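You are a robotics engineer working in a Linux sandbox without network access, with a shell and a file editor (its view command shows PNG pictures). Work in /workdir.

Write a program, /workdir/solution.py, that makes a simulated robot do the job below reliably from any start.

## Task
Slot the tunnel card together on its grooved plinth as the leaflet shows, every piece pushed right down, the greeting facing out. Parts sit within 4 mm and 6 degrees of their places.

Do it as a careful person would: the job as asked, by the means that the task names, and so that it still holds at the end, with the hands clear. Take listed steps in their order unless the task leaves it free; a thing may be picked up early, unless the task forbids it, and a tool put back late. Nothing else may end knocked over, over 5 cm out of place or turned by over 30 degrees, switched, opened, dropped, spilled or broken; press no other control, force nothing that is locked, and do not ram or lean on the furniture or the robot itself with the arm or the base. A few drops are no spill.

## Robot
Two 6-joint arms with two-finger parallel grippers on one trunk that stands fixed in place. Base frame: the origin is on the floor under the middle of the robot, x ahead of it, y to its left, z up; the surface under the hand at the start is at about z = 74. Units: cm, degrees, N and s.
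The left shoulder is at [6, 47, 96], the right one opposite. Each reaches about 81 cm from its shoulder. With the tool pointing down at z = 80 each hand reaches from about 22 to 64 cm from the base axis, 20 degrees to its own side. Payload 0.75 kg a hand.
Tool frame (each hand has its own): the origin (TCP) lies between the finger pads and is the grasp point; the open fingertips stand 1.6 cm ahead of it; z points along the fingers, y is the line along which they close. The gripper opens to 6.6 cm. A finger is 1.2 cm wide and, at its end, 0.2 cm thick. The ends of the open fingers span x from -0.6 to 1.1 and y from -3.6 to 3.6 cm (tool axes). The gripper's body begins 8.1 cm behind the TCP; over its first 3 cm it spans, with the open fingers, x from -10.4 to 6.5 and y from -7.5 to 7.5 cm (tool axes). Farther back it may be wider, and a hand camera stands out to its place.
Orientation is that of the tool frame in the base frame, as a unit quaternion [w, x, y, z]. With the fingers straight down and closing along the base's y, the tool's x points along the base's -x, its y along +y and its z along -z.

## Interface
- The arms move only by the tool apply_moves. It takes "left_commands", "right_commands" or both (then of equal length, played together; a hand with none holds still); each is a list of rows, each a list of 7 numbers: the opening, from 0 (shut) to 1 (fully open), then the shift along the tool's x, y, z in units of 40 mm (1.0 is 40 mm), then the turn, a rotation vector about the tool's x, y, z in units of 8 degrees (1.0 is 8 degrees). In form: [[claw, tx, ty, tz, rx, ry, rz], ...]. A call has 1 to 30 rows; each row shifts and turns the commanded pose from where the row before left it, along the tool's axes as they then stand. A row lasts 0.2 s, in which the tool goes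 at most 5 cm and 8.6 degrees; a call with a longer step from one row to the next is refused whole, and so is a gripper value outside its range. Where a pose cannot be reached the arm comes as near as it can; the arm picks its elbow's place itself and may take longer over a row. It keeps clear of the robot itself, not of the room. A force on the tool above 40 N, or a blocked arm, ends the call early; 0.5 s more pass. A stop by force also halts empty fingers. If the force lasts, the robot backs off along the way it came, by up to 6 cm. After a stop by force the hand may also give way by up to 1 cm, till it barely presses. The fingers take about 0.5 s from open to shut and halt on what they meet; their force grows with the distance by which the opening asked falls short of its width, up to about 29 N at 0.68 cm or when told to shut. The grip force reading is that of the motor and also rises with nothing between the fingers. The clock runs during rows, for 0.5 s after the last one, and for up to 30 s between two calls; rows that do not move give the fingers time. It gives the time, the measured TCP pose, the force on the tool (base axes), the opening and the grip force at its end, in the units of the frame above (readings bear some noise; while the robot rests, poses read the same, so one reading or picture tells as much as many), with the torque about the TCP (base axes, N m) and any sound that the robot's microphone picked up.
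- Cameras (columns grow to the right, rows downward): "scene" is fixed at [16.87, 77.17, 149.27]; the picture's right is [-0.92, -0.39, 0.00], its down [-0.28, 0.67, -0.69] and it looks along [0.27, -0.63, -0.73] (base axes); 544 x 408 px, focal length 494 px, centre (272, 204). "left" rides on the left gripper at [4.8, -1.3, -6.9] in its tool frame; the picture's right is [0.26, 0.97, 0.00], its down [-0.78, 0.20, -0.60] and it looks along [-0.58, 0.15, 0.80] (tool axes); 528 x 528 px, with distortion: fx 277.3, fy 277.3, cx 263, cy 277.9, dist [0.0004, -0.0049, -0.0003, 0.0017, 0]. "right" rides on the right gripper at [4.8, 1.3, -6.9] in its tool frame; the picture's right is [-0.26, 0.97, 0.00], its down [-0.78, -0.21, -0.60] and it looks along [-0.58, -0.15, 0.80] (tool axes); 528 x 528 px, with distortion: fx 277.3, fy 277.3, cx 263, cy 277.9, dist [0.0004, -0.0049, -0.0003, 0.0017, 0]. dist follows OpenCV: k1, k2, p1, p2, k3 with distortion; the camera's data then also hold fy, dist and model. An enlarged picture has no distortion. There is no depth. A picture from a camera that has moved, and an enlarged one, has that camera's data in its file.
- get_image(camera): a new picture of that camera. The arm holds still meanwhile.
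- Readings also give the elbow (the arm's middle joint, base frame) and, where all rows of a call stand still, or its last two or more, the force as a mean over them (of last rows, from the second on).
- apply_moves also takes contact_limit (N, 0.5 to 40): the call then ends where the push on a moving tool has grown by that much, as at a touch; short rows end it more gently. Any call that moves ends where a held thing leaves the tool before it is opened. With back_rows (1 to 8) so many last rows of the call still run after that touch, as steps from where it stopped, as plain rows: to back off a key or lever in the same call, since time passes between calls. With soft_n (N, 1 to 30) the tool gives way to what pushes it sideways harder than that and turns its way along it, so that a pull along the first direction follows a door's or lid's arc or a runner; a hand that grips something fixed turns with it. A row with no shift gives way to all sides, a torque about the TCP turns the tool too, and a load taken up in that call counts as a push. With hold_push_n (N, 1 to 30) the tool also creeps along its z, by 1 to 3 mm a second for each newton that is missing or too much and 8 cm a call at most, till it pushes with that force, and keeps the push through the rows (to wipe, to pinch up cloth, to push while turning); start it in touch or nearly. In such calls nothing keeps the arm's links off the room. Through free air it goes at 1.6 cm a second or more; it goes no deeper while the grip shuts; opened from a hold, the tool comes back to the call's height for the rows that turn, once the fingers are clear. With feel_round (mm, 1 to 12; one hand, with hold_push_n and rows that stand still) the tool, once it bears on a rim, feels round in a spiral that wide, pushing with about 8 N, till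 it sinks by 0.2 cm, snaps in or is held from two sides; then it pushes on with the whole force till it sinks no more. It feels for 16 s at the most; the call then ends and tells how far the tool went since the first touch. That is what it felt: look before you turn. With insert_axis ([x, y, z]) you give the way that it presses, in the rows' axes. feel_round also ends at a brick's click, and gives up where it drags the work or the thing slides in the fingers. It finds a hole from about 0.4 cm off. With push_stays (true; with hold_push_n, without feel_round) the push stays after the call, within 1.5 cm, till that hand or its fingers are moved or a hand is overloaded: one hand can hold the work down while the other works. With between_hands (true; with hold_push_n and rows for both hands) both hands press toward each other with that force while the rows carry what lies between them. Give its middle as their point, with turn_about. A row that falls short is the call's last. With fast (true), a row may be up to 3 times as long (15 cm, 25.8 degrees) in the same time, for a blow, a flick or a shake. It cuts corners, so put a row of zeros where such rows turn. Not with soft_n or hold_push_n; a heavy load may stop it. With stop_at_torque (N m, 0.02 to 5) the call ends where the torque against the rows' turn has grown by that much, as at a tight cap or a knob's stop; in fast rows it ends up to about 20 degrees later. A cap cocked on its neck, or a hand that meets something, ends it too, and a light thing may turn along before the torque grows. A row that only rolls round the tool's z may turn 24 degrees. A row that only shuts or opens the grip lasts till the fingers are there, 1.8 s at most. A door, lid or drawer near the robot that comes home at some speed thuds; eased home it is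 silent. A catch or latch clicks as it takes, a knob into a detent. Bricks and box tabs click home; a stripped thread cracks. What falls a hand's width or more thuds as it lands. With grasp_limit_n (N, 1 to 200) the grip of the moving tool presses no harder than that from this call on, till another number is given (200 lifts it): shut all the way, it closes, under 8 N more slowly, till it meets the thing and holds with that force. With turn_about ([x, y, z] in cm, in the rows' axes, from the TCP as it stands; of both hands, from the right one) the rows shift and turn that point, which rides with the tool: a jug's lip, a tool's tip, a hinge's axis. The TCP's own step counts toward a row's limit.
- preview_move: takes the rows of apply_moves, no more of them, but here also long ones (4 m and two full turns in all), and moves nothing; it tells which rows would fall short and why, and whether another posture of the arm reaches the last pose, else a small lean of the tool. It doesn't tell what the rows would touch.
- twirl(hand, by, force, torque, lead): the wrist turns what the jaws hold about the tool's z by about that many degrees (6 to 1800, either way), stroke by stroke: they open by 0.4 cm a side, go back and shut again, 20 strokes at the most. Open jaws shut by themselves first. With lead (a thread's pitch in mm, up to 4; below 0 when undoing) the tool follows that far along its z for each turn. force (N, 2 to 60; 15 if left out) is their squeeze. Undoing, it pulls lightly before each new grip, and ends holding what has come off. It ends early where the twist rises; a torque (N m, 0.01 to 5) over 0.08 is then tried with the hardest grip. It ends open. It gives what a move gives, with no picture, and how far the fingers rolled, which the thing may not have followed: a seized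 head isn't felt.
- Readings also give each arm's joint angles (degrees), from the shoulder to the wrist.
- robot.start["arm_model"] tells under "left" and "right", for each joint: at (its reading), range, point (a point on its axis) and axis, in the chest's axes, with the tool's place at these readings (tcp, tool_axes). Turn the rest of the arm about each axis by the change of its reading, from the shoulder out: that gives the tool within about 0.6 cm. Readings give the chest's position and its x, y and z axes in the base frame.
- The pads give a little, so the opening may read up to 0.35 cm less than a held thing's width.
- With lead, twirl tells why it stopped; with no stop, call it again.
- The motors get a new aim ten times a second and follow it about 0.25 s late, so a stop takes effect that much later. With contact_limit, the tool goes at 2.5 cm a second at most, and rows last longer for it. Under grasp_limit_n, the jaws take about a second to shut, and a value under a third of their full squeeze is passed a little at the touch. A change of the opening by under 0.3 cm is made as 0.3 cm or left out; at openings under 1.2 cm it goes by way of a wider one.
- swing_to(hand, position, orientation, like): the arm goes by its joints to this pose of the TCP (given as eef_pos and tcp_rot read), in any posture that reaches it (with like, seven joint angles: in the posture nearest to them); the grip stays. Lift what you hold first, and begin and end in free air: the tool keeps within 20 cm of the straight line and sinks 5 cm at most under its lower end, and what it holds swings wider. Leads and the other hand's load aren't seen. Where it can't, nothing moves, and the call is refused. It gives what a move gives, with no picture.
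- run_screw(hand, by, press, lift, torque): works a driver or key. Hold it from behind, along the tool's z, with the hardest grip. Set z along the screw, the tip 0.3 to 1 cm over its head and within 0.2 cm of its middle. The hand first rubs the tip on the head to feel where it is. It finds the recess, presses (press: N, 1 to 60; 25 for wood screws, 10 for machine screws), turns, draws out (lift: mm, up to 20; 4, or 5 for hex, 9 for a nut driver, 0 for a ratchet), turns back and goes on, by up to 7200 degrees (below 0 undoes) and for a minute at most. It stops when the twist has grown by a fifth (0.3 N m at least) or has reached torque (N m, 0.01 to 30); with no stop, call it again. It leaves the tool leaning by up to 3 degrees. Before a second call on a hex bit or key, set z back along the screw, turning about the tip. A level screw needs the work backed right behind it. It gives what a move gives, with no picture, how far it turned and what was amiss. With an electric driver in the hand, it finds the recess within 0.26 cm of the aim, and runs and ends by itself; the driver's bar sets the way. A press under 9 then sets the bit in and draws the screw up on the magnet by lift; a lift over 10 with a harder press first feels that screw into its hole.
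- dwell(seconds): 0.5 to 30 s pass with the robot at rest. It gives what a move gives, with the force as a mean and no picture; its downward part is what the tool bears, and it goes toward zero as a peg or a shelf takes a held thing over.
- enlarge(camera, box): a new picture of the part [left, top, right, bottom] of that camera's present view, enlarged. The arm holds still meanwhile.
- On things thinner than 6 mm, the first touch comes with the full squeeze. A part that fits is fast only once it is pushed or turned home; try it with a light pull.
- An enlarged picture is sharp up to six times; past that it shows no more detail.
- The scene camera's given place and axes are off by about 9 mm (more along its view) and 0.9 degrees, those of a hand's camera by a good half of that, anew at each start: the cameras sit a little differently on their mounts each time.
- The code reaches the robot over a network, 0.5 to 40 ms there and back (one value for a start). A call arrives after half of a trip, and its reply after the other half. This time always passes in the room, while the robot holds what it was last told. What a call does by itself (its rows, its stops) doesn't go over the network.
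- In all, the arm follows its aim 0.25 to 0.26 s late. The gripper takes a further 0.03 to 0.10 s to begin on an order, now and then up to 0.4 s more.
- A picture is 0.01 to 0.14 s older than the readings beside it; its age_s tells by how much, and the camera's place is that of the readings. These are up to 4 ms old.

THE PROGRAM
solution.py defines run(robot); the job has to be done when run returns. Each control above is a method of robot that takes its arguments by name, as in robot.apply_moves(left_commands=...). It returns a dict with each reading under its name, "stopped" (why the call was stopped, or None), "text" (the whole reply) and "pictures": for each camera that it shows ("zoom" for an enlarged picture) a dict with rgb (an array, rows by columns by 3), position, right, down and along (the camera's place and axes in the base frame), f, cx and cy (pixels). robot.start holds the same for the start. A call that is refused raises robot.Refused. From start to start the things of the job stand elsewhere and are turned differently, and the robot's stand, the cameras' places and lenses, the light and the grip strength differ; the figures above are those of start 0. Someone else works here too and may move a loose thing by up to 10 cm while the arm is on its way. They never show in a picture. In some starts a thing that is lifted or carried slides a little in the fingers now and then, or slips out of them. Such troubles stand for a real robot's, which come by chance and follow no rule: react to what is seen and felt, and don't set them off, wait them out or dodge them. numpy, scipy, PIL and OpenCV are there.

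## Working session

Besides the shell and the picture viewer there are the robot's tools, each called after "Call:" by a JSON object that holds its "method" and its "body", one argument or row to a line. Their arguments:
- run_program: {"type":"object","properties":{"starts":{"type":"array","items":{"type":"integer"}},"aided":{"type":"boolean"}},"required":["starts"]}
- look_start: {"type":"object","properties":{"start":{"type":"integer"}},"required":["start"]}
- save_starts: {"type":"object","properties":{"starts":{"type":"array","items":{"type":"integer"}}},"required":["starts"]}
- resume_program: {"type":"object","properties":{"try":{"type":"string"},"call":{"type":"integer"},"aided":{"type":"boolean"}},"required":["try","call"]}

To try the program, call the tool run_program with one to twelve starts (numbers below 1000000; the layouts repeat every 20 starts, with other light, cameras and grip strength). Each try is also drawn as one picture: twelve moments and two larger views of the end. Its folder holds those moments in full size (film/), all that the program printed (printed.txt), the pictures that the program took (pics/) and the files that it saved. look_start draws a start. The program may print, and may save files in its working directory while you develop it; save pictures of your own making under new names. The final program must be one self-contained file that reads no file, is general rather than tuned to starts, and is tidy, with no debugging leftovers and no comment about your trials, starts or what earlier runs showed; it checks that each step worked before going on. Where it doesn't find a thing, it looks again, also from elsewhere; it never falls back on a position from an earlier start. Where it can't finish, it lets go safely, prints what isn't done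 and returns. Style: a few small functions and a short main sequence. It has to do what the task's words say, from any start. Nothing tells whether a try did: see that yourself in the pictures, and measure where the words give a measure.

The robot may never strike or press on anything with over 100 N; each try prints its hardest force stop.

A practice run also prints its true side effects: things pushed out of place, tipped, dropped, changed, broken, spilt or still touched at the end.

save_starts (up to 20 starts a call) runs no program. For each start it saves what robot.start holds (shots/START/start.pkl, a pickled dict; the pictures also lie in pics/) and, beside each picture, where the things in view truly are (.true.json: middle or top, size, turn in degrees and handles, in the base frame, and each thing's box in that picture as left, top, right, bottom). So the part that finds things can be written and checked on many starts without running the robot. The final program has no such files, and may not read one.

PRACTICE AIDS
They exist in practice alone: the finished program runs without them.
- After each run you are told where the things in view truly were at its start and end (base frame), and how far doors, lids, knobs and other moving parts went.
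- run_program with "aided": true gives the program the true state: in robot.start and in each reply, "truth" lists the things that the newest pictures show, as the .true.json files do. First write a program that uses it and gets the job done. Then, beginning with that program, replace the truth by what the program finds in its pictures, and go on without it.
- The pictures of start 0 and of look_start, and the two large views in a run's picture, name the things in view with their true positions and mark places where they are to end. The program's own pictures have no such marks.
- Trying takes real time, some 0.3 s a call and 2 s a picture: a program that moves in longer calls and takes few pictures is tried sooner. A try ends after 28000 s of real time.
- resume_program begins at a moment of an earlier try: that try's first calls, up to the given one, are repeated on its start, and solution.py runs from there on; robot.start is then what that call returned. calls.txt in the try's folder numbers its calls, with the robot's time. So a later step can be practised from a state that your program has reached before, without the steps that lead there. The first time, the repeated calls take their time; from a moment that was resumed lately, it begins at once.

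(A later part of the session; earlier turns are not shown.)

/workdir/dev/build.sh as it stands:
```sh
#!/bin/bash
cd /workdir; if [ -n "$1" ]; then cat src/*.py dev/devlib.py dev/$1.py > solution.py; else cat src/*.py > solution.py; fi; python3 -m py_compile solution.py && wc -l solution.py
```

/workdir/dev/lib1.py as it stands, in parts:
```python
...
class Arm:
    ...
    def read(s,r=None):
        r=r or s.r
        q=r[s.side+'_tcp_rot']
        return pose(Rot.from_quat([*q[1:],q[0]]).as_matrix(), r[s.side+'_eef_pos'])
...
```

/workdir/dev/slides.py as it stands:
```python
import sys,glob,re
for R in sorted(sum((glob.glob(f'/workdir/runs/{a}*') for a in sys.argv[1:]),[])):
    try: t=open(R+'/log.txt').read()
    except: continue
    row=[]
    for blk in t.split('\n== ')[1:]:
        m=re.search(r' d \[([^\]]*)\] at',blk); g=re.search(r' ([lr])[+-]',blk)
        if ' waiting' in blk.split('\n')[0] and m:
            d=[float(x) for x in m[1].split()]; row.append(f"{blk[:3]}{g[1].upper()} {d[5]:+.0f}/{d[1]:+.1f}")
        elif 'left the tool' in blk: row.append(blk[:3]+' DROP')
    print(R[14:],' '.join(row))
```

```bash
cd /workdir && python3 dev/slides.py 083 084 085 | cut -c1-200; grep -A9 "== left strip" runs/085_start70/log.txt | cut -c1-420 | head -24
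```

```text
083_start105 yelL +0/+0.0 purR -0/-0.0 greL -0/+0.0 pinR -0/+0.0 whiL -0/-0.0 lefL -0/+0.1 rigL +0/+0.0 bluR -0/+0.0 greR -0/-0.0
083_start108 yelL +0/-0.0 purL +1/-0.0 greL -0/-0.1 pinR -0/+0.1 whiL -1/-0.1 lefL -0/+0.0 rigL -0/+0.0 oraL +0/-0.1 bluR -0/+0.0
083_start112 yelL +0/-0.1 purR +3/+0.0 greL +0/-0.0 pinR +0/+0.1 whiL -5/-0.2 lefL +0/+0.0 rigL +0/-0.2 oraL +1/+0.0 bluR -0/-0.0 greR +0/+0.0
084_start115 yelL +0/+0.0 purR +0/+0.0 greL +0/+0.0 pinR +0/-0.0 whiL -0/+0.0 lefL +0/+0.2 rigL -0/+0.0 oraL +1/+0.1 bluR +0/+0.0
084_start116 yelL +0/+0.3 purR +0/-0.0 greL +0/-0.0 pinR +1/-0.1 whiL -0/-0.0 lefL +0/+0.0 rigL +0/+0.1 bluR +0/-0.0 greR +0/-0.0
084_start117 yelL -0/+0.0 purR -0/-0.0 greL +1/+0.0 pinR -0/+0.0 whiL -0/-0.1 lefL -0/+0.0 rigL +0/+0.1 bluR -0/-0.0 greR -1/+0.0
084_start118 yelL -0/+0.0 purR -0/+0.1 greL -0/+0.1 pinR +2/-0.0 whiL +0/+0.1 lefL +0/-0.0 rigL -0/-0.0 bluR +4/-0.3 greR -3/-0.7
084_start119 yelL +0/+0.1 purR +0/+0.0 greL -0/-0.0 pinR -0/+0.1 whiL -5/-0.5 lefL -0/+0.1 rigL -0/+0.1 oraL +2/+0.0 bluR +0/+0.0
084_start120 yelL -0/-0.0 purR -0/-0.0 greL -0/-0.0 pinR -0/+0.0 whiL -1/-0.1 lefL -0/-0.0 rigL -0/+0.0 oraL -0/+0.0 bluR +0/-0.0
084_start121 yelL +0/+0.0 purR +0/+0.1 greL +0/+0.0 pinR -0/+0.0 whiL -0/-0.1 lefL -0/+0.0 rigL +0/-0.0 oraL +1/+0.1 bluR +0/+0.0 greR +0/+0.0
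084_start122 yelL +0/+0.0 purR +0/+0.1 greL -0/-0.1 pinR +0/-0.0 whiL +0/-0.0 lefL -0/+0.1 rigL -0/+0.0 oraL +1/+0.0 bluR -0/+0.0 greR +0/+0.1
084_start123 yelL +0/-0.0 purL +2/+0.1 greL -0/-0.0 pinR -0/-0.0 whiL -0/+0.0 lefL -0/+0.0 rigL -0/+0.0 oraL +0/+0.0 bluR +0/+0.0 greL +0/-0.0
084_start126 yelL -0/+0.0 purR -0/+0.1 greL -0/-0.0 pinR -0/+0.0 whiL -0/-0.0 lefL -0/+0.0 rigL -0/-0.0 oraL +2/+0.1 bluR +0/+0.0 greR +2/-0.3
084_start128 yelL +0/-0.1 purR +4/-0.0 greL -0/-0.1 pinR -0/+0.1 whiL -0/-0.1 lefL -1/-0.4 rigL -0/-0.0 oraL +0/+0.1 bluR -0/+0.1
084_start132 yelL -0/-0.1 purR -0/+0.1 greL +0/-0.0 pinR -1/+0.1 whiL -1/-0.0 lefL -0/-0.0 rigL -0/-0.1 oraL +0/-0.1 bluR +0/+0.0 greR -0/+0.0
085_start43 yelL -3/-0.1 purR -0/-0.0 greL -0/+0.0 pinR +6/-0.7 whiL +0/+0.0 lefL -0/+0.0 rigL -0/+0.1 oraL -0/+0.0 bluR +0/+0.0 greL -0/+0.0
085_start46 yelL +0/-0.0 purR +13/-0.8 greL +0/-0.1 pinR -0/+0.0 whiL -0/-0.1 lefL +0/+0.0 rigL -0/-0.0 oraL -2/-0.0 bluR +0/+0.0 greR -0/+0.2
085_start66 yelL +0/-0.0 purR -0/-0.0 greL -3/-0.1 pinR -0/+0.0 whiL -0/-0.0 lefL -0/-0.0 rigL +0/-0.0 oraL -4/-0.1 bluR +0/-0.0 greR +0/+0.0
085_start70 yelL -5/-0.4 purL +1/+0.0 greL -8/-0.1 pinR -0/+0.0 whiL -0/+0.0 lefL -0/-0.0 rigL -0/+0.0 oraL +0/-0.0 bluR -0/+0.0 greL -0/-0.0
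== left strip waiting l-0.6/+10c 0.45 0 0 384
L 0.72 [-0.13 -0.1  -0.01  0.31 -0.05 -0.08]
L 0.54 [ 0.01  0.04  0.03  0.15 -0.07  0.05]
settle [0.36 0.04 0.06] 1 [ 0.16 -0.11  0.02]
settle [ 0.24 -0.14 -0.31] 4 [-0.02 -0.03 -0.03]
closed [-0.04 -0.    0.  ] 0.12 396
P 0.62 [-0.02 -0.01 -0.03] P 0.63 [ 0.   -0.03  0.03] 0.73 0.73 0.73 d [-0.07 -0.01 -0.01  0.39 -0.05 -0.22] at [-0.14  6.86 -0.04  0.75  0.44 -0.22] 405
P 0.55 [-0.    0.01 -0.01] 0.66 0.66 0.66 d [-0.01 -0.02  0.    0.14 -0.07  0.01] at [-0.03  3.07 -0.01  0.36  0.29 -0.03] 409
[ 0.03  1.41 -0.12][ 0.02  1.11 -0.15][ 0.15  1.08 -0.14][-0.    1.06 -0.01][0.02 1.02 0.03][0.02 0.96 0.18][0.12 0.89 0.13][-0.08  0.37  0.02][-0.06  0.23  0.09]P 0.76 [ 0.11  0.13 -0.51] 0.61 0.68 0.68 d [ 0.03  0.03 -0.02 -0.17 -0.49  3.03] at [-0.12  0.27  0.02 -0.11 -0.04  3.62] 424

--
== left strip held l-0.6/+13c 0.44 0 0 436
P 0.55 [-0.03 -0.03  0.03] P 0.63 [ 0.02  0.01 -0.02] 0.76 0.77 0.77 d [-0.01 -0.03  0.01  0.05  0.41 -0.02] at [-0.05  6.67  0.1   0.26  0.47 -0.2 ] 443
P 0.46 [0.   0.   0.02] 0.70 0.70 0.70 d [ 0.02  0.01  0.01 -0.09  0.26 -0.06] at [ 0.06  2.82 -0.01  0.16  0.4  -0.07] 447
[-0.    1.49 -0.06][ 0.01  1.17 -0.05][-0.    0.7  -0.08][-0.02  0.25 -0.09][-0.05 -0.05 -0.12]P 0.3 [-0.04  0.03 -0.02] 0.73 0.73 0.73 d [-0.01  0.01  0.01  0.03  0.07 -0.04] at [-0.07 -0.06 -0.06  0.1   0.36  0.06] 457
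c [-0.08 -0.06 -0.1 ]P 0.36 [-0.03  0.    0.03] 0.56 0.57 d [-0.02 -0.07 -0.02 -0.22  0.14 -0.1 ] INSPECT [-0.02 -0.07 -0.01 -0.02 -0.08 -0.04] seated 461
CHECKPOINT right 461

== right strip waiting l-0.6/+10c 0.45 0 0 461
L 0.73 [-0.02  0.03 -0.    0.26 -0.09 -0.02]
L 0.93 [ 0.    0.05  0.02  0.37 -0.08  0.05]
```

```bash
cd /workdir && python3 - <<'E'
import glob,re
for k,f in enumerate(sorted(glob.glob('/workdir/src/*.py'))):
    s=open(f).read().strip('\n')+'\n'
    open(f,'w').write(s if k==0 else '\n\n'+s)
E
dev/build.sh; diff dev/final_1300.py solution.py; awk 'length>122{print FILENAME": "FNR": "length}' solution.py; python3 -m pyflakes solution.py 2>&1 | head
```

```text
1646 solution.py
126a127
> STAND_EDGE = np.linspace((STAND_FRONT, -50, STAND_TOP), (STAND_FRONT, 50, STAND_TOP), 80)
245c246
<             self.command = self.joints
---
>             self.aim, self.command = self.joints - self.sag, self.joints
292a294
> 
523d524
< 
566c567,568
<                       grips=[(0.9, 4.8, tilt) for tilt in (45, 55, 35, 62)], lean=3),
---
>                       grips=[(0.9, 4.8, tilt) for tilt in (45, 55, 35, 62)] + [(1.25, 5.05, 40), (1.25, 5.05, 32)],
>                       lean=3),
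627a630,634
> def from_stand(bodies):
>     x, _, z = np.vstack([body.corners for body in bodies]).T
>     return min(np.maximum(x - STAND_FRONT, z - STAND_TOP).min(), *(body.distance(STAND_EDGE) for body in bodies))
> 
> 
694c701
<         """Points on what stands on the board, on the leaflet behind it and on the edge of the robot's stand."""
---
>         """Points on what stands on the board and on the leaflet behind it."""
698d704
<                           np.linspace((STAND_FRONT, -50, STAND_TOP), (STAND_FRONT, 50, STAND_TOP), 50),
707,709c713,717
<         """How much room an arm has: from board, trunk, stand and shoulder, then part by part
<         from some points, and beyond the gap that it has to keep from points of its neighbour."""
<         bodies = arm.bodies(q, arm.opening if opening is None else opening, laden)
---
>         """How much room an arm has: from board, trunk, shoulder and stand, then part by part
>         from some points, and beyond the gap that it has to keep from points of its neighbour.
>         The robot guards its stand by its readings, so there the hand also counts as it is read."""
>         opening = arm.opening if opening is None else opening
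>         bodies = arm.bodies(q, opening, laden)
712d719
<         x, _, z = corners.T
714,715c721,724
<         return np.array([z.min() - floor, x.min() - TRUNK_FRONT, np.maximum(x - STAND_FRONT, z - STAND_TOP).min(),
<                          from_shoulder.min() - SHOULDER_RADIUS, *(body.distance(points) for body in bodies),
---
>         return np.array([corners[:, 2].min() - floor, corners[:, 0].min() - TRUNK_FRONT,
>                          from_shoulder.min() - SHOULDER_RADIUS, from_stand(bodies),
>                          from_stand(arm.hand(arm.forward(q), opening)) + 0.4,
>                          *(body.distance(points) for body in bodies),
958c967
< GYRATION, PUSH_HEIGHT = 10.6, PLINTH_TOP - 1.0
---
> GYRATION, PUSH_HEIGHT, NEAREST_PLINTH = 10.6, PLINTH_TOP - 1.0, 33.3
976,979c985,990
< def astray(place, goal):
<     """How far a place on the board is from the goal; nearer to the robot counts for less."""
<     off = place - goal
<     return np.hypot(off.real, np.maximum(off.imag, -0.5 * off.imag))
---
> def astray(cell, place):
>     """How far a place on the board is from the plinth's best one: at the front, between the arms.
>     Nearer to the robot counts for less, as long as that leaves the hands room before its stand."""
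>     nearest = NEAREST_PLINTH - cell.board[0, 3]
>     off = place - complex(np.clip(cell.board[1, 3], -2, 3.5), np.clip(nearest + 1.5, -5.5, -1.5))
>     return np.hypot(off.real, np.max([off.imag, -0.5 * off.imag, 2.5 * (nearest - place.imag)], axis=0))
982,983c993,994
< def rank_pushes(cell, goal):
<     """The pushes that bring the plinth toward the goal, best first.
---
> def rank_pushes(cell):
>     """The pushes that bring the plinth toward its best place, best first.
997c1008
<         return total, abs(np.angle(turned, deg=True)) / 4 + 0.7 * astray(there, goal), there, turned
---
>         return total, abs(np.angle(turned, deg=True)) / 4 + 0.7 * astray(cell, there), there, turned
1025c1036
< def plan_push(cell, goal):
---
> def plan_push(cell):
1030,1031c1041,1042
<     for push in rank_pushes(cell, goal):
<         for tilt, bearing in itertools.product((15, 30, 45, 55), range(60, 301, 30)):
---
>     for push in rank_pushes(cell):
>         for tilt, bearing in itertools.product((15, 30, 45, 55, 0), range(60, 301, 30)):
1073,1074c1084,1085
< def push_plinth(cell, goal):
<     arm, poses, expected = plan_push(cell, goal)
---
> def push_plinth(cell):
>     arm, poses, expected = plan_push(cell)
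1089d1099
<     goal = complex(np.clip(cell.board[1, 3], -2, 3.5), np.clip(33.5 - cell.board[0, 3], -5.5, -2))
1092c1102
<         if abs(heading(on_board)) < 4 * leeway and astray(complex(*on_board[:2, 3]), goal) < 1.5 * leeway:
---
>         if abs(heading(on_board)) < 4 * leeway and astray(cell, complex(*on_board[:2, 3])) < 1.5 * leeway:
1094c1104
<         push_plinth(cell, goal)
---
>         push_plinth(cell)
1102c1112
< APPROACH, HOVER, LEAST_ROOM = 3.0, 5.0, 0.15
---
> APPROACH, HOVER = 3.0, 5.0
1150c1160
<     return np.inf if room < LEAST_ROOM else max(0, 0.7 - room) + max(0, 10 - slack) / 20
---
>     return np.inf if room < -0.2 else max(0, 0.7 - room) + 2 * (room < 0.15) + max(0, 10 - slack) / 20
1269,1270c1279,1282
<     cell.travel(arm, arm.joints_for(T @ grasp.tool @ shift(z=-APPROACH)), opening)
<     arm.move(T @ grasp.tool @ shift(z=-0.3), step=0.8)
---
>     before = T @ grasp.tool @ shift(z=-APPROACH)
>     cell.travel(arm, arm.joints_for(before), opening)
>     arm.settle(before, T @ grasp.tool, tolerance=0.2)
>     arm.move(T @ grasp.tool @ shift(z=-0.3), step=0.6)
solution.py: 243: 131
solution.py: 1145: 126
solution.py: 1222: 123
python3.13: No module named pyflakes
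```

```bash
cd /workdir && wc -l solution.py && awk 'length>120{print FILENAME": "FNR": "length}' solution.py | head -20 && cat dev/build.sh
```

```text
1646 solution.py
solution.py: 243: 131
solution.py: 448: 121
solution.py: 554: 121
solution.py: 1145: 126
solution.py: 1150: 121
solution.py: 1222: 123
#!/bin/bash
cd /workdir; if [ -n "$1" ]; then cat src/*.py dev/devlib.py dev/$1.py > solution.py; else cat src/*.py > solution.py; fi; python3 -m py_compile solution.py && wc -l solution.py
```

```bash
cd /workdir && sed -n 1,420p solution.py
```

```text
"""Slots the tunnel card together on its plinth, in the leaflet's order.

Units are cm and degrees; poses are 4 x 4 matrices.
"""
import functools
import itertools
from dataclasses import dataclass

import cv2
import numpy as np
from numpy.linalg import inv, norm
from scipy.linalg import eigh
from scipy.optimize import least_squares, linear_sum_assignment
from scipy.spatial import ConvexHull
from scipy.spatial.transform import Rotation


class Trouble(Exception):
    """A step that could not be done."""


# ---------------------------------------------------------------- poses

def pose(axes, place=(0, 0, 0)):
    out = np.eye(4)
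    out[:3, :3], out[:3, 3] = axes, place
    return out


def shift(x=0.0, y=0.0, z=0.0):
    return pose(np.eye(3), (x, y, z))


def turn(axis, degrees):
    i, j = {"x": (1, 2), "y": (2, 0), "z": (0, 1)}[axis]
    c, s = np.cos(np.radians(degrees)), np.sin(np.radians(degrees))
    out = np.eye(4)
    out[i, i], out[i, j], out[j, i], out[j, j] = c, -s, s, c
    return out


def twist(v):
    """The pose of a shift v[:3] and a rotation vector v[3:]."""
    return pose(Rotation.from_rotvec(v[3:6], degrees=True).as_matrix(), v[:3])


def untwist(T):
    return np.r_[T[:3, 3], Rotation.from_matrix(T[:3, :3]).as_rotvec(degrees=True)]


def apply(T, points):
    return np.asarray(points, float) @ T[:3, :3].T + T[:3, 3]


def heading(T):
    return np.degrees(np.arctan2(T[1, 0], T[0, 0]))


def level(T, height):
    """T laid flat at a height."""
    return shift(T[0, 3], T[1, 3], height) @ turn("z", heading(T))


def wrap(degrees):
    return (degrees + 180) % 360 - 180


def between(start, end, step, swing=7.0):
    """Poses along the straight way from start to end, without the start."""
    way = untwist(inv(start) @ end)
    count = max(1, int(np.ceil(max(norm(way[:3]) / step, norm(way[3:]) / swing))))
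    return [start @ twist(way * k / count) for k in range(1, count + 1)]


class Body:
    """A convex body: its corners and the planes that bound it."""

    def __init__(self, corners, planes=None):
        self.corners = np.array(corners, float)
        if planes is None:
            planes = np.unique(ConvexHull(self.corners).equations.round(6), axis=0)
        self.planes = planes

    def at(self, T):
        return Body(apply(T, self.corners), self.planes @ inv(T))

    def distance(self, points):
        return (points @ self.planes[:, :3].T + self.planes[:, 3]).max(1).min(initial=99.0)

    def hides(self, eye, points):
        slope = (points - eye) @ self.planes[:, :3].T + 1e-12
        cut = -(self.planes[:, :3] @ eye + self.planes[:, 3]) / slope
        return np.where(slope < 0, cut, 0).max(1) < np.where(slope > 0, cut, 1).min(1).clip(max=1)

    def cloud(self):
        """Points spread through the body."""
        a, b = self.corners[np.array(np.triu_indices(len(self.corners)))]
        long = norm(a - b, axis=1) > 12
        return np.vstack([(a + b) / 2, *((k * a + (8 - k) * b)[long] / 8 for k in (1, 2, 3, 5, 6, 7))])


def block(low, high):
    return Body([(x, y, z) for x in (low[0], high[0]) for y in (low[1], high[1]) for z in (low[2], high[2])])


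# ---------------------------------------------------------------- the arms

ELBOW, FOREARM, HAND = np.array([5.95, 0, 30.0]), 30.0, 19.98
JOINT_LOW = np.array([-170, -40, 25, -150, 12, -168])
JOINT_HIGH = np.array([170, 67, 172, 150, 121, 168])
CAMERA_TWIST = {"left": (4.763, -1.269, -6.9, -31.16, -23.98, 72.4),
                "right": (4.763, 1.269, -6.9, -25.69, -33.35, 100.77)}
FRICTION = np.array([0.18, 1.0, 0.4, 0.25, 0.27, 0.18])
FULL_OPENING, TIP = 6.6, 1.6
DOWN = turn("y", 180)

FINGER = Body([(x, y, z) for z, half, ys in ((TIP, 0.65, (0, 0.2)), (-3.7, 2.3, (0.2, 2.5)),
                                             (-5.4, 2.9, (0.3, 2.8)), (-7.3, 2.3, (0.3, 2.8)))
               for x in (-half, half) for y in ys])
RAIL = Body([(x, y, z) for x, z in ((-1.8, -7.3), (1.8, -7.3), (2.1, -9.9), (-3, -9.9)) for y in (-7.5, 7.5)])
HOUSING = Body([(x, y, z) for x, z in ((-2.5, -8.6), (-10.4, -9.5), (-11.3, -11.8), (-7.2, -13.7), (-2.5, -13.2))
                for y in (-2.3, 2.3)])
CAMERA_CASE = block((2.0, -1.2, -9.4), (6.4, 1.2, -7.0))
WRIST = block((-3.7, -3.5, -23.0), (3.0, 3.5, -9.9))
STAND_FRONT, STAND_TOP = 18.2, 84.2
STAND = block((-20, -50, 60), (STAND_FRONT, 50, STAND_TOP))
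STAND_EDGE = np.linspace((STAND_FRONT, -50, STAND_TOP), (STAND_FRONT, 50, STAND_TOP), 80)
LINK = block((-3.5, -3.5, -3.0), (3.5, 3.5, FOREARM))


class Arm:
    """One arm. Its poses are true ones: the readings put right by self.errors, which holds
    the twist of its stand, the offsets of its six joints and the twist of its camera."""

    def __init__(self, robot, side):
        self.robot, self.side, self.sign = robot, side, 1 if side == "right" else -1
        model = robot.start["arm_model"][side]
        self.shoulder = np.add(model["point"][1], np.round(robot.start["chest position"], 1))
        self.lens = robot.start["pictures"][side]
        self.mount = twist(np.array(CAMERA_TWIST[side]))
        self.errors = np.zeros(18)
        self.take(robot.start)
        self.aim = self.command = self.joints
        self.opening, self.sag, self.sense = self.width, np.zeros(6), np.zeros(6)
        self.load = self.hold = None

    def elbow(self, q):
        return shift(*self.shoulder) @ turn("z", self.sign * q[0]) @ turn("y", q[1]) @ shift(*ELBOW) @ turn("y", q[2])

    def forward(self, q):
        wrist = turn("z", self.sign * q[3]) @ turn("y", q[4]) @ turn("z", self.sign * q[5])
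        return self.elbow(q) @ shift(z=FOREARM) @ wrist @ shift(z=HAND)

    def inverse(self, T):
        w = apply(T, (0, 0, -HAND)) - self.shoulder
        upper, crank = norm(ELBOW), np.degrees(np.arctan2(ELBOW[0], ELBOW[2]))
        bend = np.arccos(np.clip((w @ w - upper ** 2 - FOREARM ** 2) / (2 * upper * FOREARM), -1, 1))
        swing = np.degrees(np.arctan2(w[1], w[0]))
        lean = np.degrees(np.arctan2(norm(w[:2]), w[2])
                          - np.arctan2(FOREARM * np.sin(bend), upper + FOREARM * np.cos(bend)))
        W = (turn("z", swing) @ turn("y", lean + np.degrees(bend))).T @ T
        roll, pitch, spin = np.degrees([np.arctan2(W[1, 2], W[0, 2]), np.arccos(np.clip(W[2, 2], -1, 1)),
                                        np.arctan2(W[2, 1], -W[2, 0])])
        return np.array([self.sign * swing, lean - crank, np.degrees(bend) + crank,
                         self.sign * roll, pitch, self.sign * spin])

    def tool_at(self, q, errors=None):
        errors = self.errors if errors is None else errors
        return twist(errors[:6]) @ self.forward(q + errors[6:12])

    def camera_at(self, q, errors=None):
        errors = self.errors if errors is None else errors
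        return self.tool_at(q, errors) @ self.mount @ twist(errors[12:])

    def joints_for(self, T):
        return self.inverse(inv(twist(self.errors[:6])) @ T) - self.errors[6:12]

    def slack(self, q):
        """How many degrees these joints are from the nearest limit."""
        return min((q - JOINT_LOW).min(), (JOINT_HIGH - q).min())

    @property
    def tool(self):
        return self.tool_at(self.joints)

    @property
    def carried(self):
        """The pose of the piece in the fingers."""
        return self.tool @ self.hold

    @property
    def gripping(self):
        return self.opening == 0 and self.width > 0.05

    @staticmethod
    def fingers(T, opening):
        return [FINGER.at(T @ np.diag([1, side, 1, 1]) @ shift(y=max(opening, 0) / 2)) for side in (1, -1)]

    def hand(self, T, opening):
        return [*self.fingers(T, opening), RAIL.at(T), HOUSING.at(T), WRIST.at(T),
                CAMERA_CASE.at(T @ shift(y=1.4 * self.sign))]

    def bodies(self, q, opening, laden=True):
        T = self.tool_at(q)
        load = [self.load.kind.body.at(T @ self.hold)] if self.load and laden else []
        return [*self.hand(T, opening), LINK.at(self.elbow(q)), *load]

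    def take(self, reply):
        """Keeps a reply's readings."""
        w, x, y, z = reply[self.side + "_tcp_rot"]
        self.joints = self.inverse(pose(Rotation.from_quat((x, y, z, w)).as_matrix(), reply[self.side + "_eef_pos"]))
        self.width = reply[self.side + "_width"]
        self.force = np.array(reply[self.side + "_wrist_force"])
        self.reply = reply

    def play(self, aims, rest=0, opening=None):
        """Runs through joint aims, one a row, with a lead for the joints' sag and friction.
        Then it rests for some rows, in which the fingers go to the opening; the last of them takes
        the lead for friction off, under which the joints would creep on."""
        rows, last = [], self.forward(self.command)
        for index, aim in enumerate(aims + aims[-1:] * rest):
            if index >= len(aims) and opening is not None:
                self.opening = opening
            self.sense = np.clip(self.sense + (aim - self.aim) / 0.06, -1, 1)
            if rest and index == len(aims) + rest - 1:
                self.sense = np.zeros(6)
            self.aim, self.command = aim, aim + self.sag + FRICTION * self.sense
            for T in between(last, self.forward(self.command), 4.8, 8.4):
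                way, last = untwist(inv(last) @ T), T
                rows.append([min(1.0, self.opening / FULL_OPENING), *(way[:3] / 4).tolist(), *(way[3:] / 8).tolist()])
        for first in range(0, len(rows), 30):
            reply = self.robot.apply_moves(**{self.side + "_commands": rows[first:first + 30]})
            self.take(reply)
            if reply["stopped"] or f"{self.side} hand out" in reply["text"]:
                self.anchor()
                raise Trouble(f"the {self.side} arm was held up: {reply['stopped'] or 'out of reach'}")

    def anchor(self):
        """Commands the arm to stay where it is."""
        self.aim, self.command, self.sense = self.joints, self.joints + self.sag, np.zeros(6)
        T = self.forward(self.command)
        try:
            self.take(self.robot.swing_to(hand=self.side, position=T[:3, 3].tolist(), like=self.reply[self.side + "_joint angles"],
                                          orientation=np.roll(Rotation.from_matrix(T[:3, :3]).as_quat(), 1).tolist()))
        except self.robot.Refused:
            self.aim, self.command = self.joints - self.sag, self.joints

    def learn_sag(self, share=0.4):
        self.sag = self.sag + share * np.clip(self.aim - self.joints, -1, 1)

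    def move(self, *poses, step=1.5, rest=0):
        self.play(self.line(*poses, step=step), rest)

    def settle(self, T, onward, point=(0, 0, TIP), tolerance=0.1):
        """Brings a point of the tool to where T has it, ready to go on toward the pose onward."""
        q = self.joints_for(T)
        run_up = np.sign(self.joints_for(onward) - q) * (0.3, 0.3, 0.35, 0.5, 0.5, 0.5)
        for _ in range(5):
            self.play([q - run_up * k for k in (1, 1, 0.67, 0.33, 0)])
            if norm(apply(self.tool, point) - apply(T, point)) < tolerance:
                break
            self.learn_sag(0.7)

    def line(self, *poses, step):
        """Joint aims through poses on straight lines, by step cm a row."""
        aims, last = [], self.tool_at(self.aim)
        for goal in poses:
            aims += [self.joints_for(T) for T in between(last, goal, step)]
            last = goal
        if min(map(self.slack, aims)) < -4:
            raise Trouble(f"the {self.side} arm does not reach {last[:3, 3].round(1)}")
        return aims

    def grip(self, opening):
        self.opening = opening
        self.play([self.aim], rest=1)

    def look(self, points=None, margin=1.0):
        """An enlarged picture that holds these points, as far as the camera sees them."""
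        size, f = self.lens["rgb"].shape[0], self.lens["f"]
        box = [0, 0, size, size]
        if points is not None:
            seen = apply(inv(self.camera_at(self.joints)), points)
            depth = np.maximum(seen[:, 2:], 2.0)
            pixels = np.clip(f * seen[:, :2] / depth + (self.lens["cx"], self.lens["cy"]), 0, size)
            half = int(np.clip(np.ptp(pixels, axis=0).max() / 2 + margin * f / np.median(depth), size / 12, size / 2))
            middle = np.clip((pixels.min(0) + pixels.max(0)) / 2, half, size - half).astype(int)
            box = np.r_[middle - half, middle + half].tolist()
        picture = self.robot.enlarge(camera=self.side, box=box)["pictures"]["zoom"]
        axes = Rotation.from_matrix(np.c_[picture["right"], picture["down"], picture["along"]]).as_matrix()
        self.joints = self.inverse(pose(axes, picture["position"]) @ inv(self.mount))
        return View(picture, self.camera_at(self.joints), self.joints, [STAND, *self.fingers(self.tool, self.width)])


# ---------------------------------------------------------------- fitting shapes to pictures

class View:
    """A picture without distortion, its camera's pose and the bodies that block its sight."""

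    def __init__(self, picture, camera, joints=None, blockers=()):
        self.rgb = picture["rgb"]
        self.f, self.centre = picture["f"], np.array([picture["cx"], picture["cy"]]) - 0.5
        self.camera, self.joints, self.blockers = camera, joints, list(blockers)

    def pixels(self, points):
        seen = apply(inv(self.camera), points)
        return self.f * seen[..., :2] / np.maximum(seen[..., 2:], 1e-3) + self.centre

    def colours(self, pixels):
        """The colours at an array of pixels; nan outside the picture."""
        pixels = np.clip(pixels, -9, 9999).astype(np.float32)
        return cv2.remap(np.float32(self.rgb), pixels[..., 0], pixels[..., 1], cv2.INTER_LINEAR,
                         borderValue=(np.nan,) * 3)

    def sees(self, points, blockers=()):
        pixels, eye = self.pixels(points), self.camera[:3, 3]
        free = np.all((pixels > 4) & (pixels < np.array(self.rgb.shape[1::-1]) - 5), axis=1)
        for body in [*self.blockers, *blockers]:
            free &= ~body.hides(eye, points)
        return free

    def plan(self, T, half, scale):
        """The picture laid onto the plane z = 0 of T, scale pixels a cm; half gives its half sizes."""
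        x, y = np.meshgrid(*[(np.arange(2 * h * scale) + 0.5) / scale - h for h in half])
        return self.colours(self.pixels(apply(T, np.dstack([x, y, 0 * x]))))


def edge(start, end, spacing, dark=0.0, weight=1.0):
    """Points along a straight edge: rows of place, direction, dark side and weight.
    dark is 1 where the darker side lies to the left seen from above, 0 where it is not known."""
    start, way = np.array(start, float), np.subtract(end, start)
    count = max(1, round(norm(way) / spacing))
    places = start + (np.arange(count)[:, None] + 0.5) / count * way
    return np.c_[places, np.tile([*(way / norm(way)), dark, weight], (count, 1))]


class Slab:
    """A flat body: its outline, counter-clockwise, is drawn out from z = low to z = high.
    marks are further edges on it; covers are bodies that ride on it and hide parts of it."""

    def __init__(self, outline, low, high, spacing=0.5, marks=(), covers=()):
        self.low, self.high, self.spacing, self.covers = low, high, spacing, covers
        ring = np.c_[np.array(outline, float), np.zeros(len(outline))]
        self.rim = np.vstack([edge(a, b, spacing) for a, b in zip(ring, np.roll(ring, -1, axis=0))])
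        self.marks = np.vstack([np.zeros((0, 8)), *marks])
        self.body = Body(np.vstack([ring + (0, 0, low), ring + (0, 0, high)]))
        skin = np.vstack([self.rim[:, :3] * size for size in (1, 0.7, 0.4)]) + (0, 0, high)
        self.skin = skin[np.unique(np.round(skin / 0.6), axis=0, return_index=True)[1]]

    def edges(self, eye):
        """The edge points that an eye sees."""
        near, far = (self.high, self.low) if eye[2] > (self.low + self.high) / 2 else (self.low, self.high)
        sight = eye - self.rim[:, :3]
        facing = (sight[:, 0] * self.rim[:, 4] - sight[:, 1] * self.rim[:, 3]) / norm(sight, axis=1) > 0.1
        rise = np.eye(8)[2]
        rows = np.vstack([self.rim + near * rise, self.rim[facing] + far * rise, self.marks])
        for body in self.covers:
            rows = rows[~body.hides(eye, rows[:, :3])]
        return rows


class Group:
    """Shapes that keep their poses to each other."""

    def __init__(self, parts):
        self.parts = parts

    def edges(self, eye):
        rows = [(shape.edges(apply(inv(T), eye)), T) for shape, T in self.parts]
        return np.vstack([np.c_[apply(T, e[:, :3]), e[:, 3:6] @ T[:3, :3].T, e[:, 6:]] for e, T in rows])


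def rounded(half_x, half_y, radius):
    return [(sx * (half_x - radius) + radius * np.cos(a), sy * (half_y - radius) + radius * np.sin(a))
            for quarter, (sx, sy) in enumerate(((1, 1), (-1, 1), (-1, -1), (1, -1)))
            for a in np.radians(90 * quarter + np.array([0, 45, 90]))]


def scan(view, T, edges, reach, blockers):
    """Reads the contrast across each visible edge point, reach pixels to both sides, in half pixels.
    Gives it with the points' weights and their motion across the edge for a twist of T."""
    edges = edges[view.sees(apply(T, edges[:, :3]), blockers)]
    if not len(edges):
        return np.zeros((0, 4 * reach + 5)), np.zeros(0), np.zeros((0, 6))
    at = view.pixels(apply(T, edges[:, :3]))
    along = view.pixels(apply(T, edges[:, :3] + 0.01 * edges[:, 3:6])) - at
    along /= norm(along, axis=1, keepdims=True) + 1e-12
    across = along[:, ::-1] * (-1, 1)
    line = at[:, None] + np.arange(-reach - 1.5, reach + 1.6, 0.5)[None, :, None] * across[:, None]
    colours = sum(view.colours(line + k * along[:, None]) for k in (-1, 0, 1)) / 3
    change = (colours[:, 2:] - colours[:, :-2]) / np.sqrt(colours[:, 1:-1].mean(2, keepdims=True) + 20)
    contrast = np.where(edges[:, 6:7] == 0, norm(change, axis=2), change.sum(2) * edges[:, 6:7] / 1.7)
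    contrast = cv2.GaussianBlur(np.nan_to_num(contrast).clip(0), (5, 1), 1.0)
    local = inv(view.camera) @ T
    seen = apply(local, edges[:, :3])
    pull = np.c_[across, -(across * seen[:, :2]).sum(1) / seen[:, 2]] * view.f / seen[:, 2:] @ local[:3, :3]
    return contrast, edges[:, 7], np.c_[pull, np.radians(np.cross(edges[:, :3], pull))]


def scan_all(views, shape, T, reach, blockers):
    parts = [scan(v, T, shape.edges(apply(inv(T), v.camera[:3, 3])), reach, blockers) for v in views]
    return [np.concatenate(part) for part in zip(*parts)]


def best_twist(contrast, weight, motion, spread):
    """Searches twists of about this spread for the one that lays most points on edges."""
    rng = np.random.default_rng(0)
    middle, rows = contrast.shape[1] // 2, np.arange(len(contrast))
    peaks = np.minimum(contrast, 1.5) * (contrast >= cv2.dilate(contrast, np.ones((1, 5))))
    tries = rng.normal(size=(2000, 6)) * spread
    for blur in np.geomspace(max(middle / 10, 2), 1.5, 5):
        merit = peaks
        for gap in range(1, int(2 * blur) + 1):
            merit = np.maximum(merit, cv2.dilate(peaks, np.ones((1, 2 * gap + 1))) * np.exp(-(gap / blur) ** 2 / 2))
        cells = np.clip(np.rint(middle + 2 * tries @ motion.T).astype(int), 0, 2 * middle)
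        score = merit[rows, cells] @ weight / weight.sum() - 0.004 * ((tries / spread) ** 2).sum(1)
        best = tries[np.argsort(-score)[:40]]
        stiffness = motion.T @ motion / len(motion) * (6 / blur) ** 2 + np.diag(9 / spread ** 2)
        tries = np.repeat(best, 30, axis=0)
        tries += rng.normal(size=tries.shape) @ np.linalg.cholesky(inv(stiffness)).T
```

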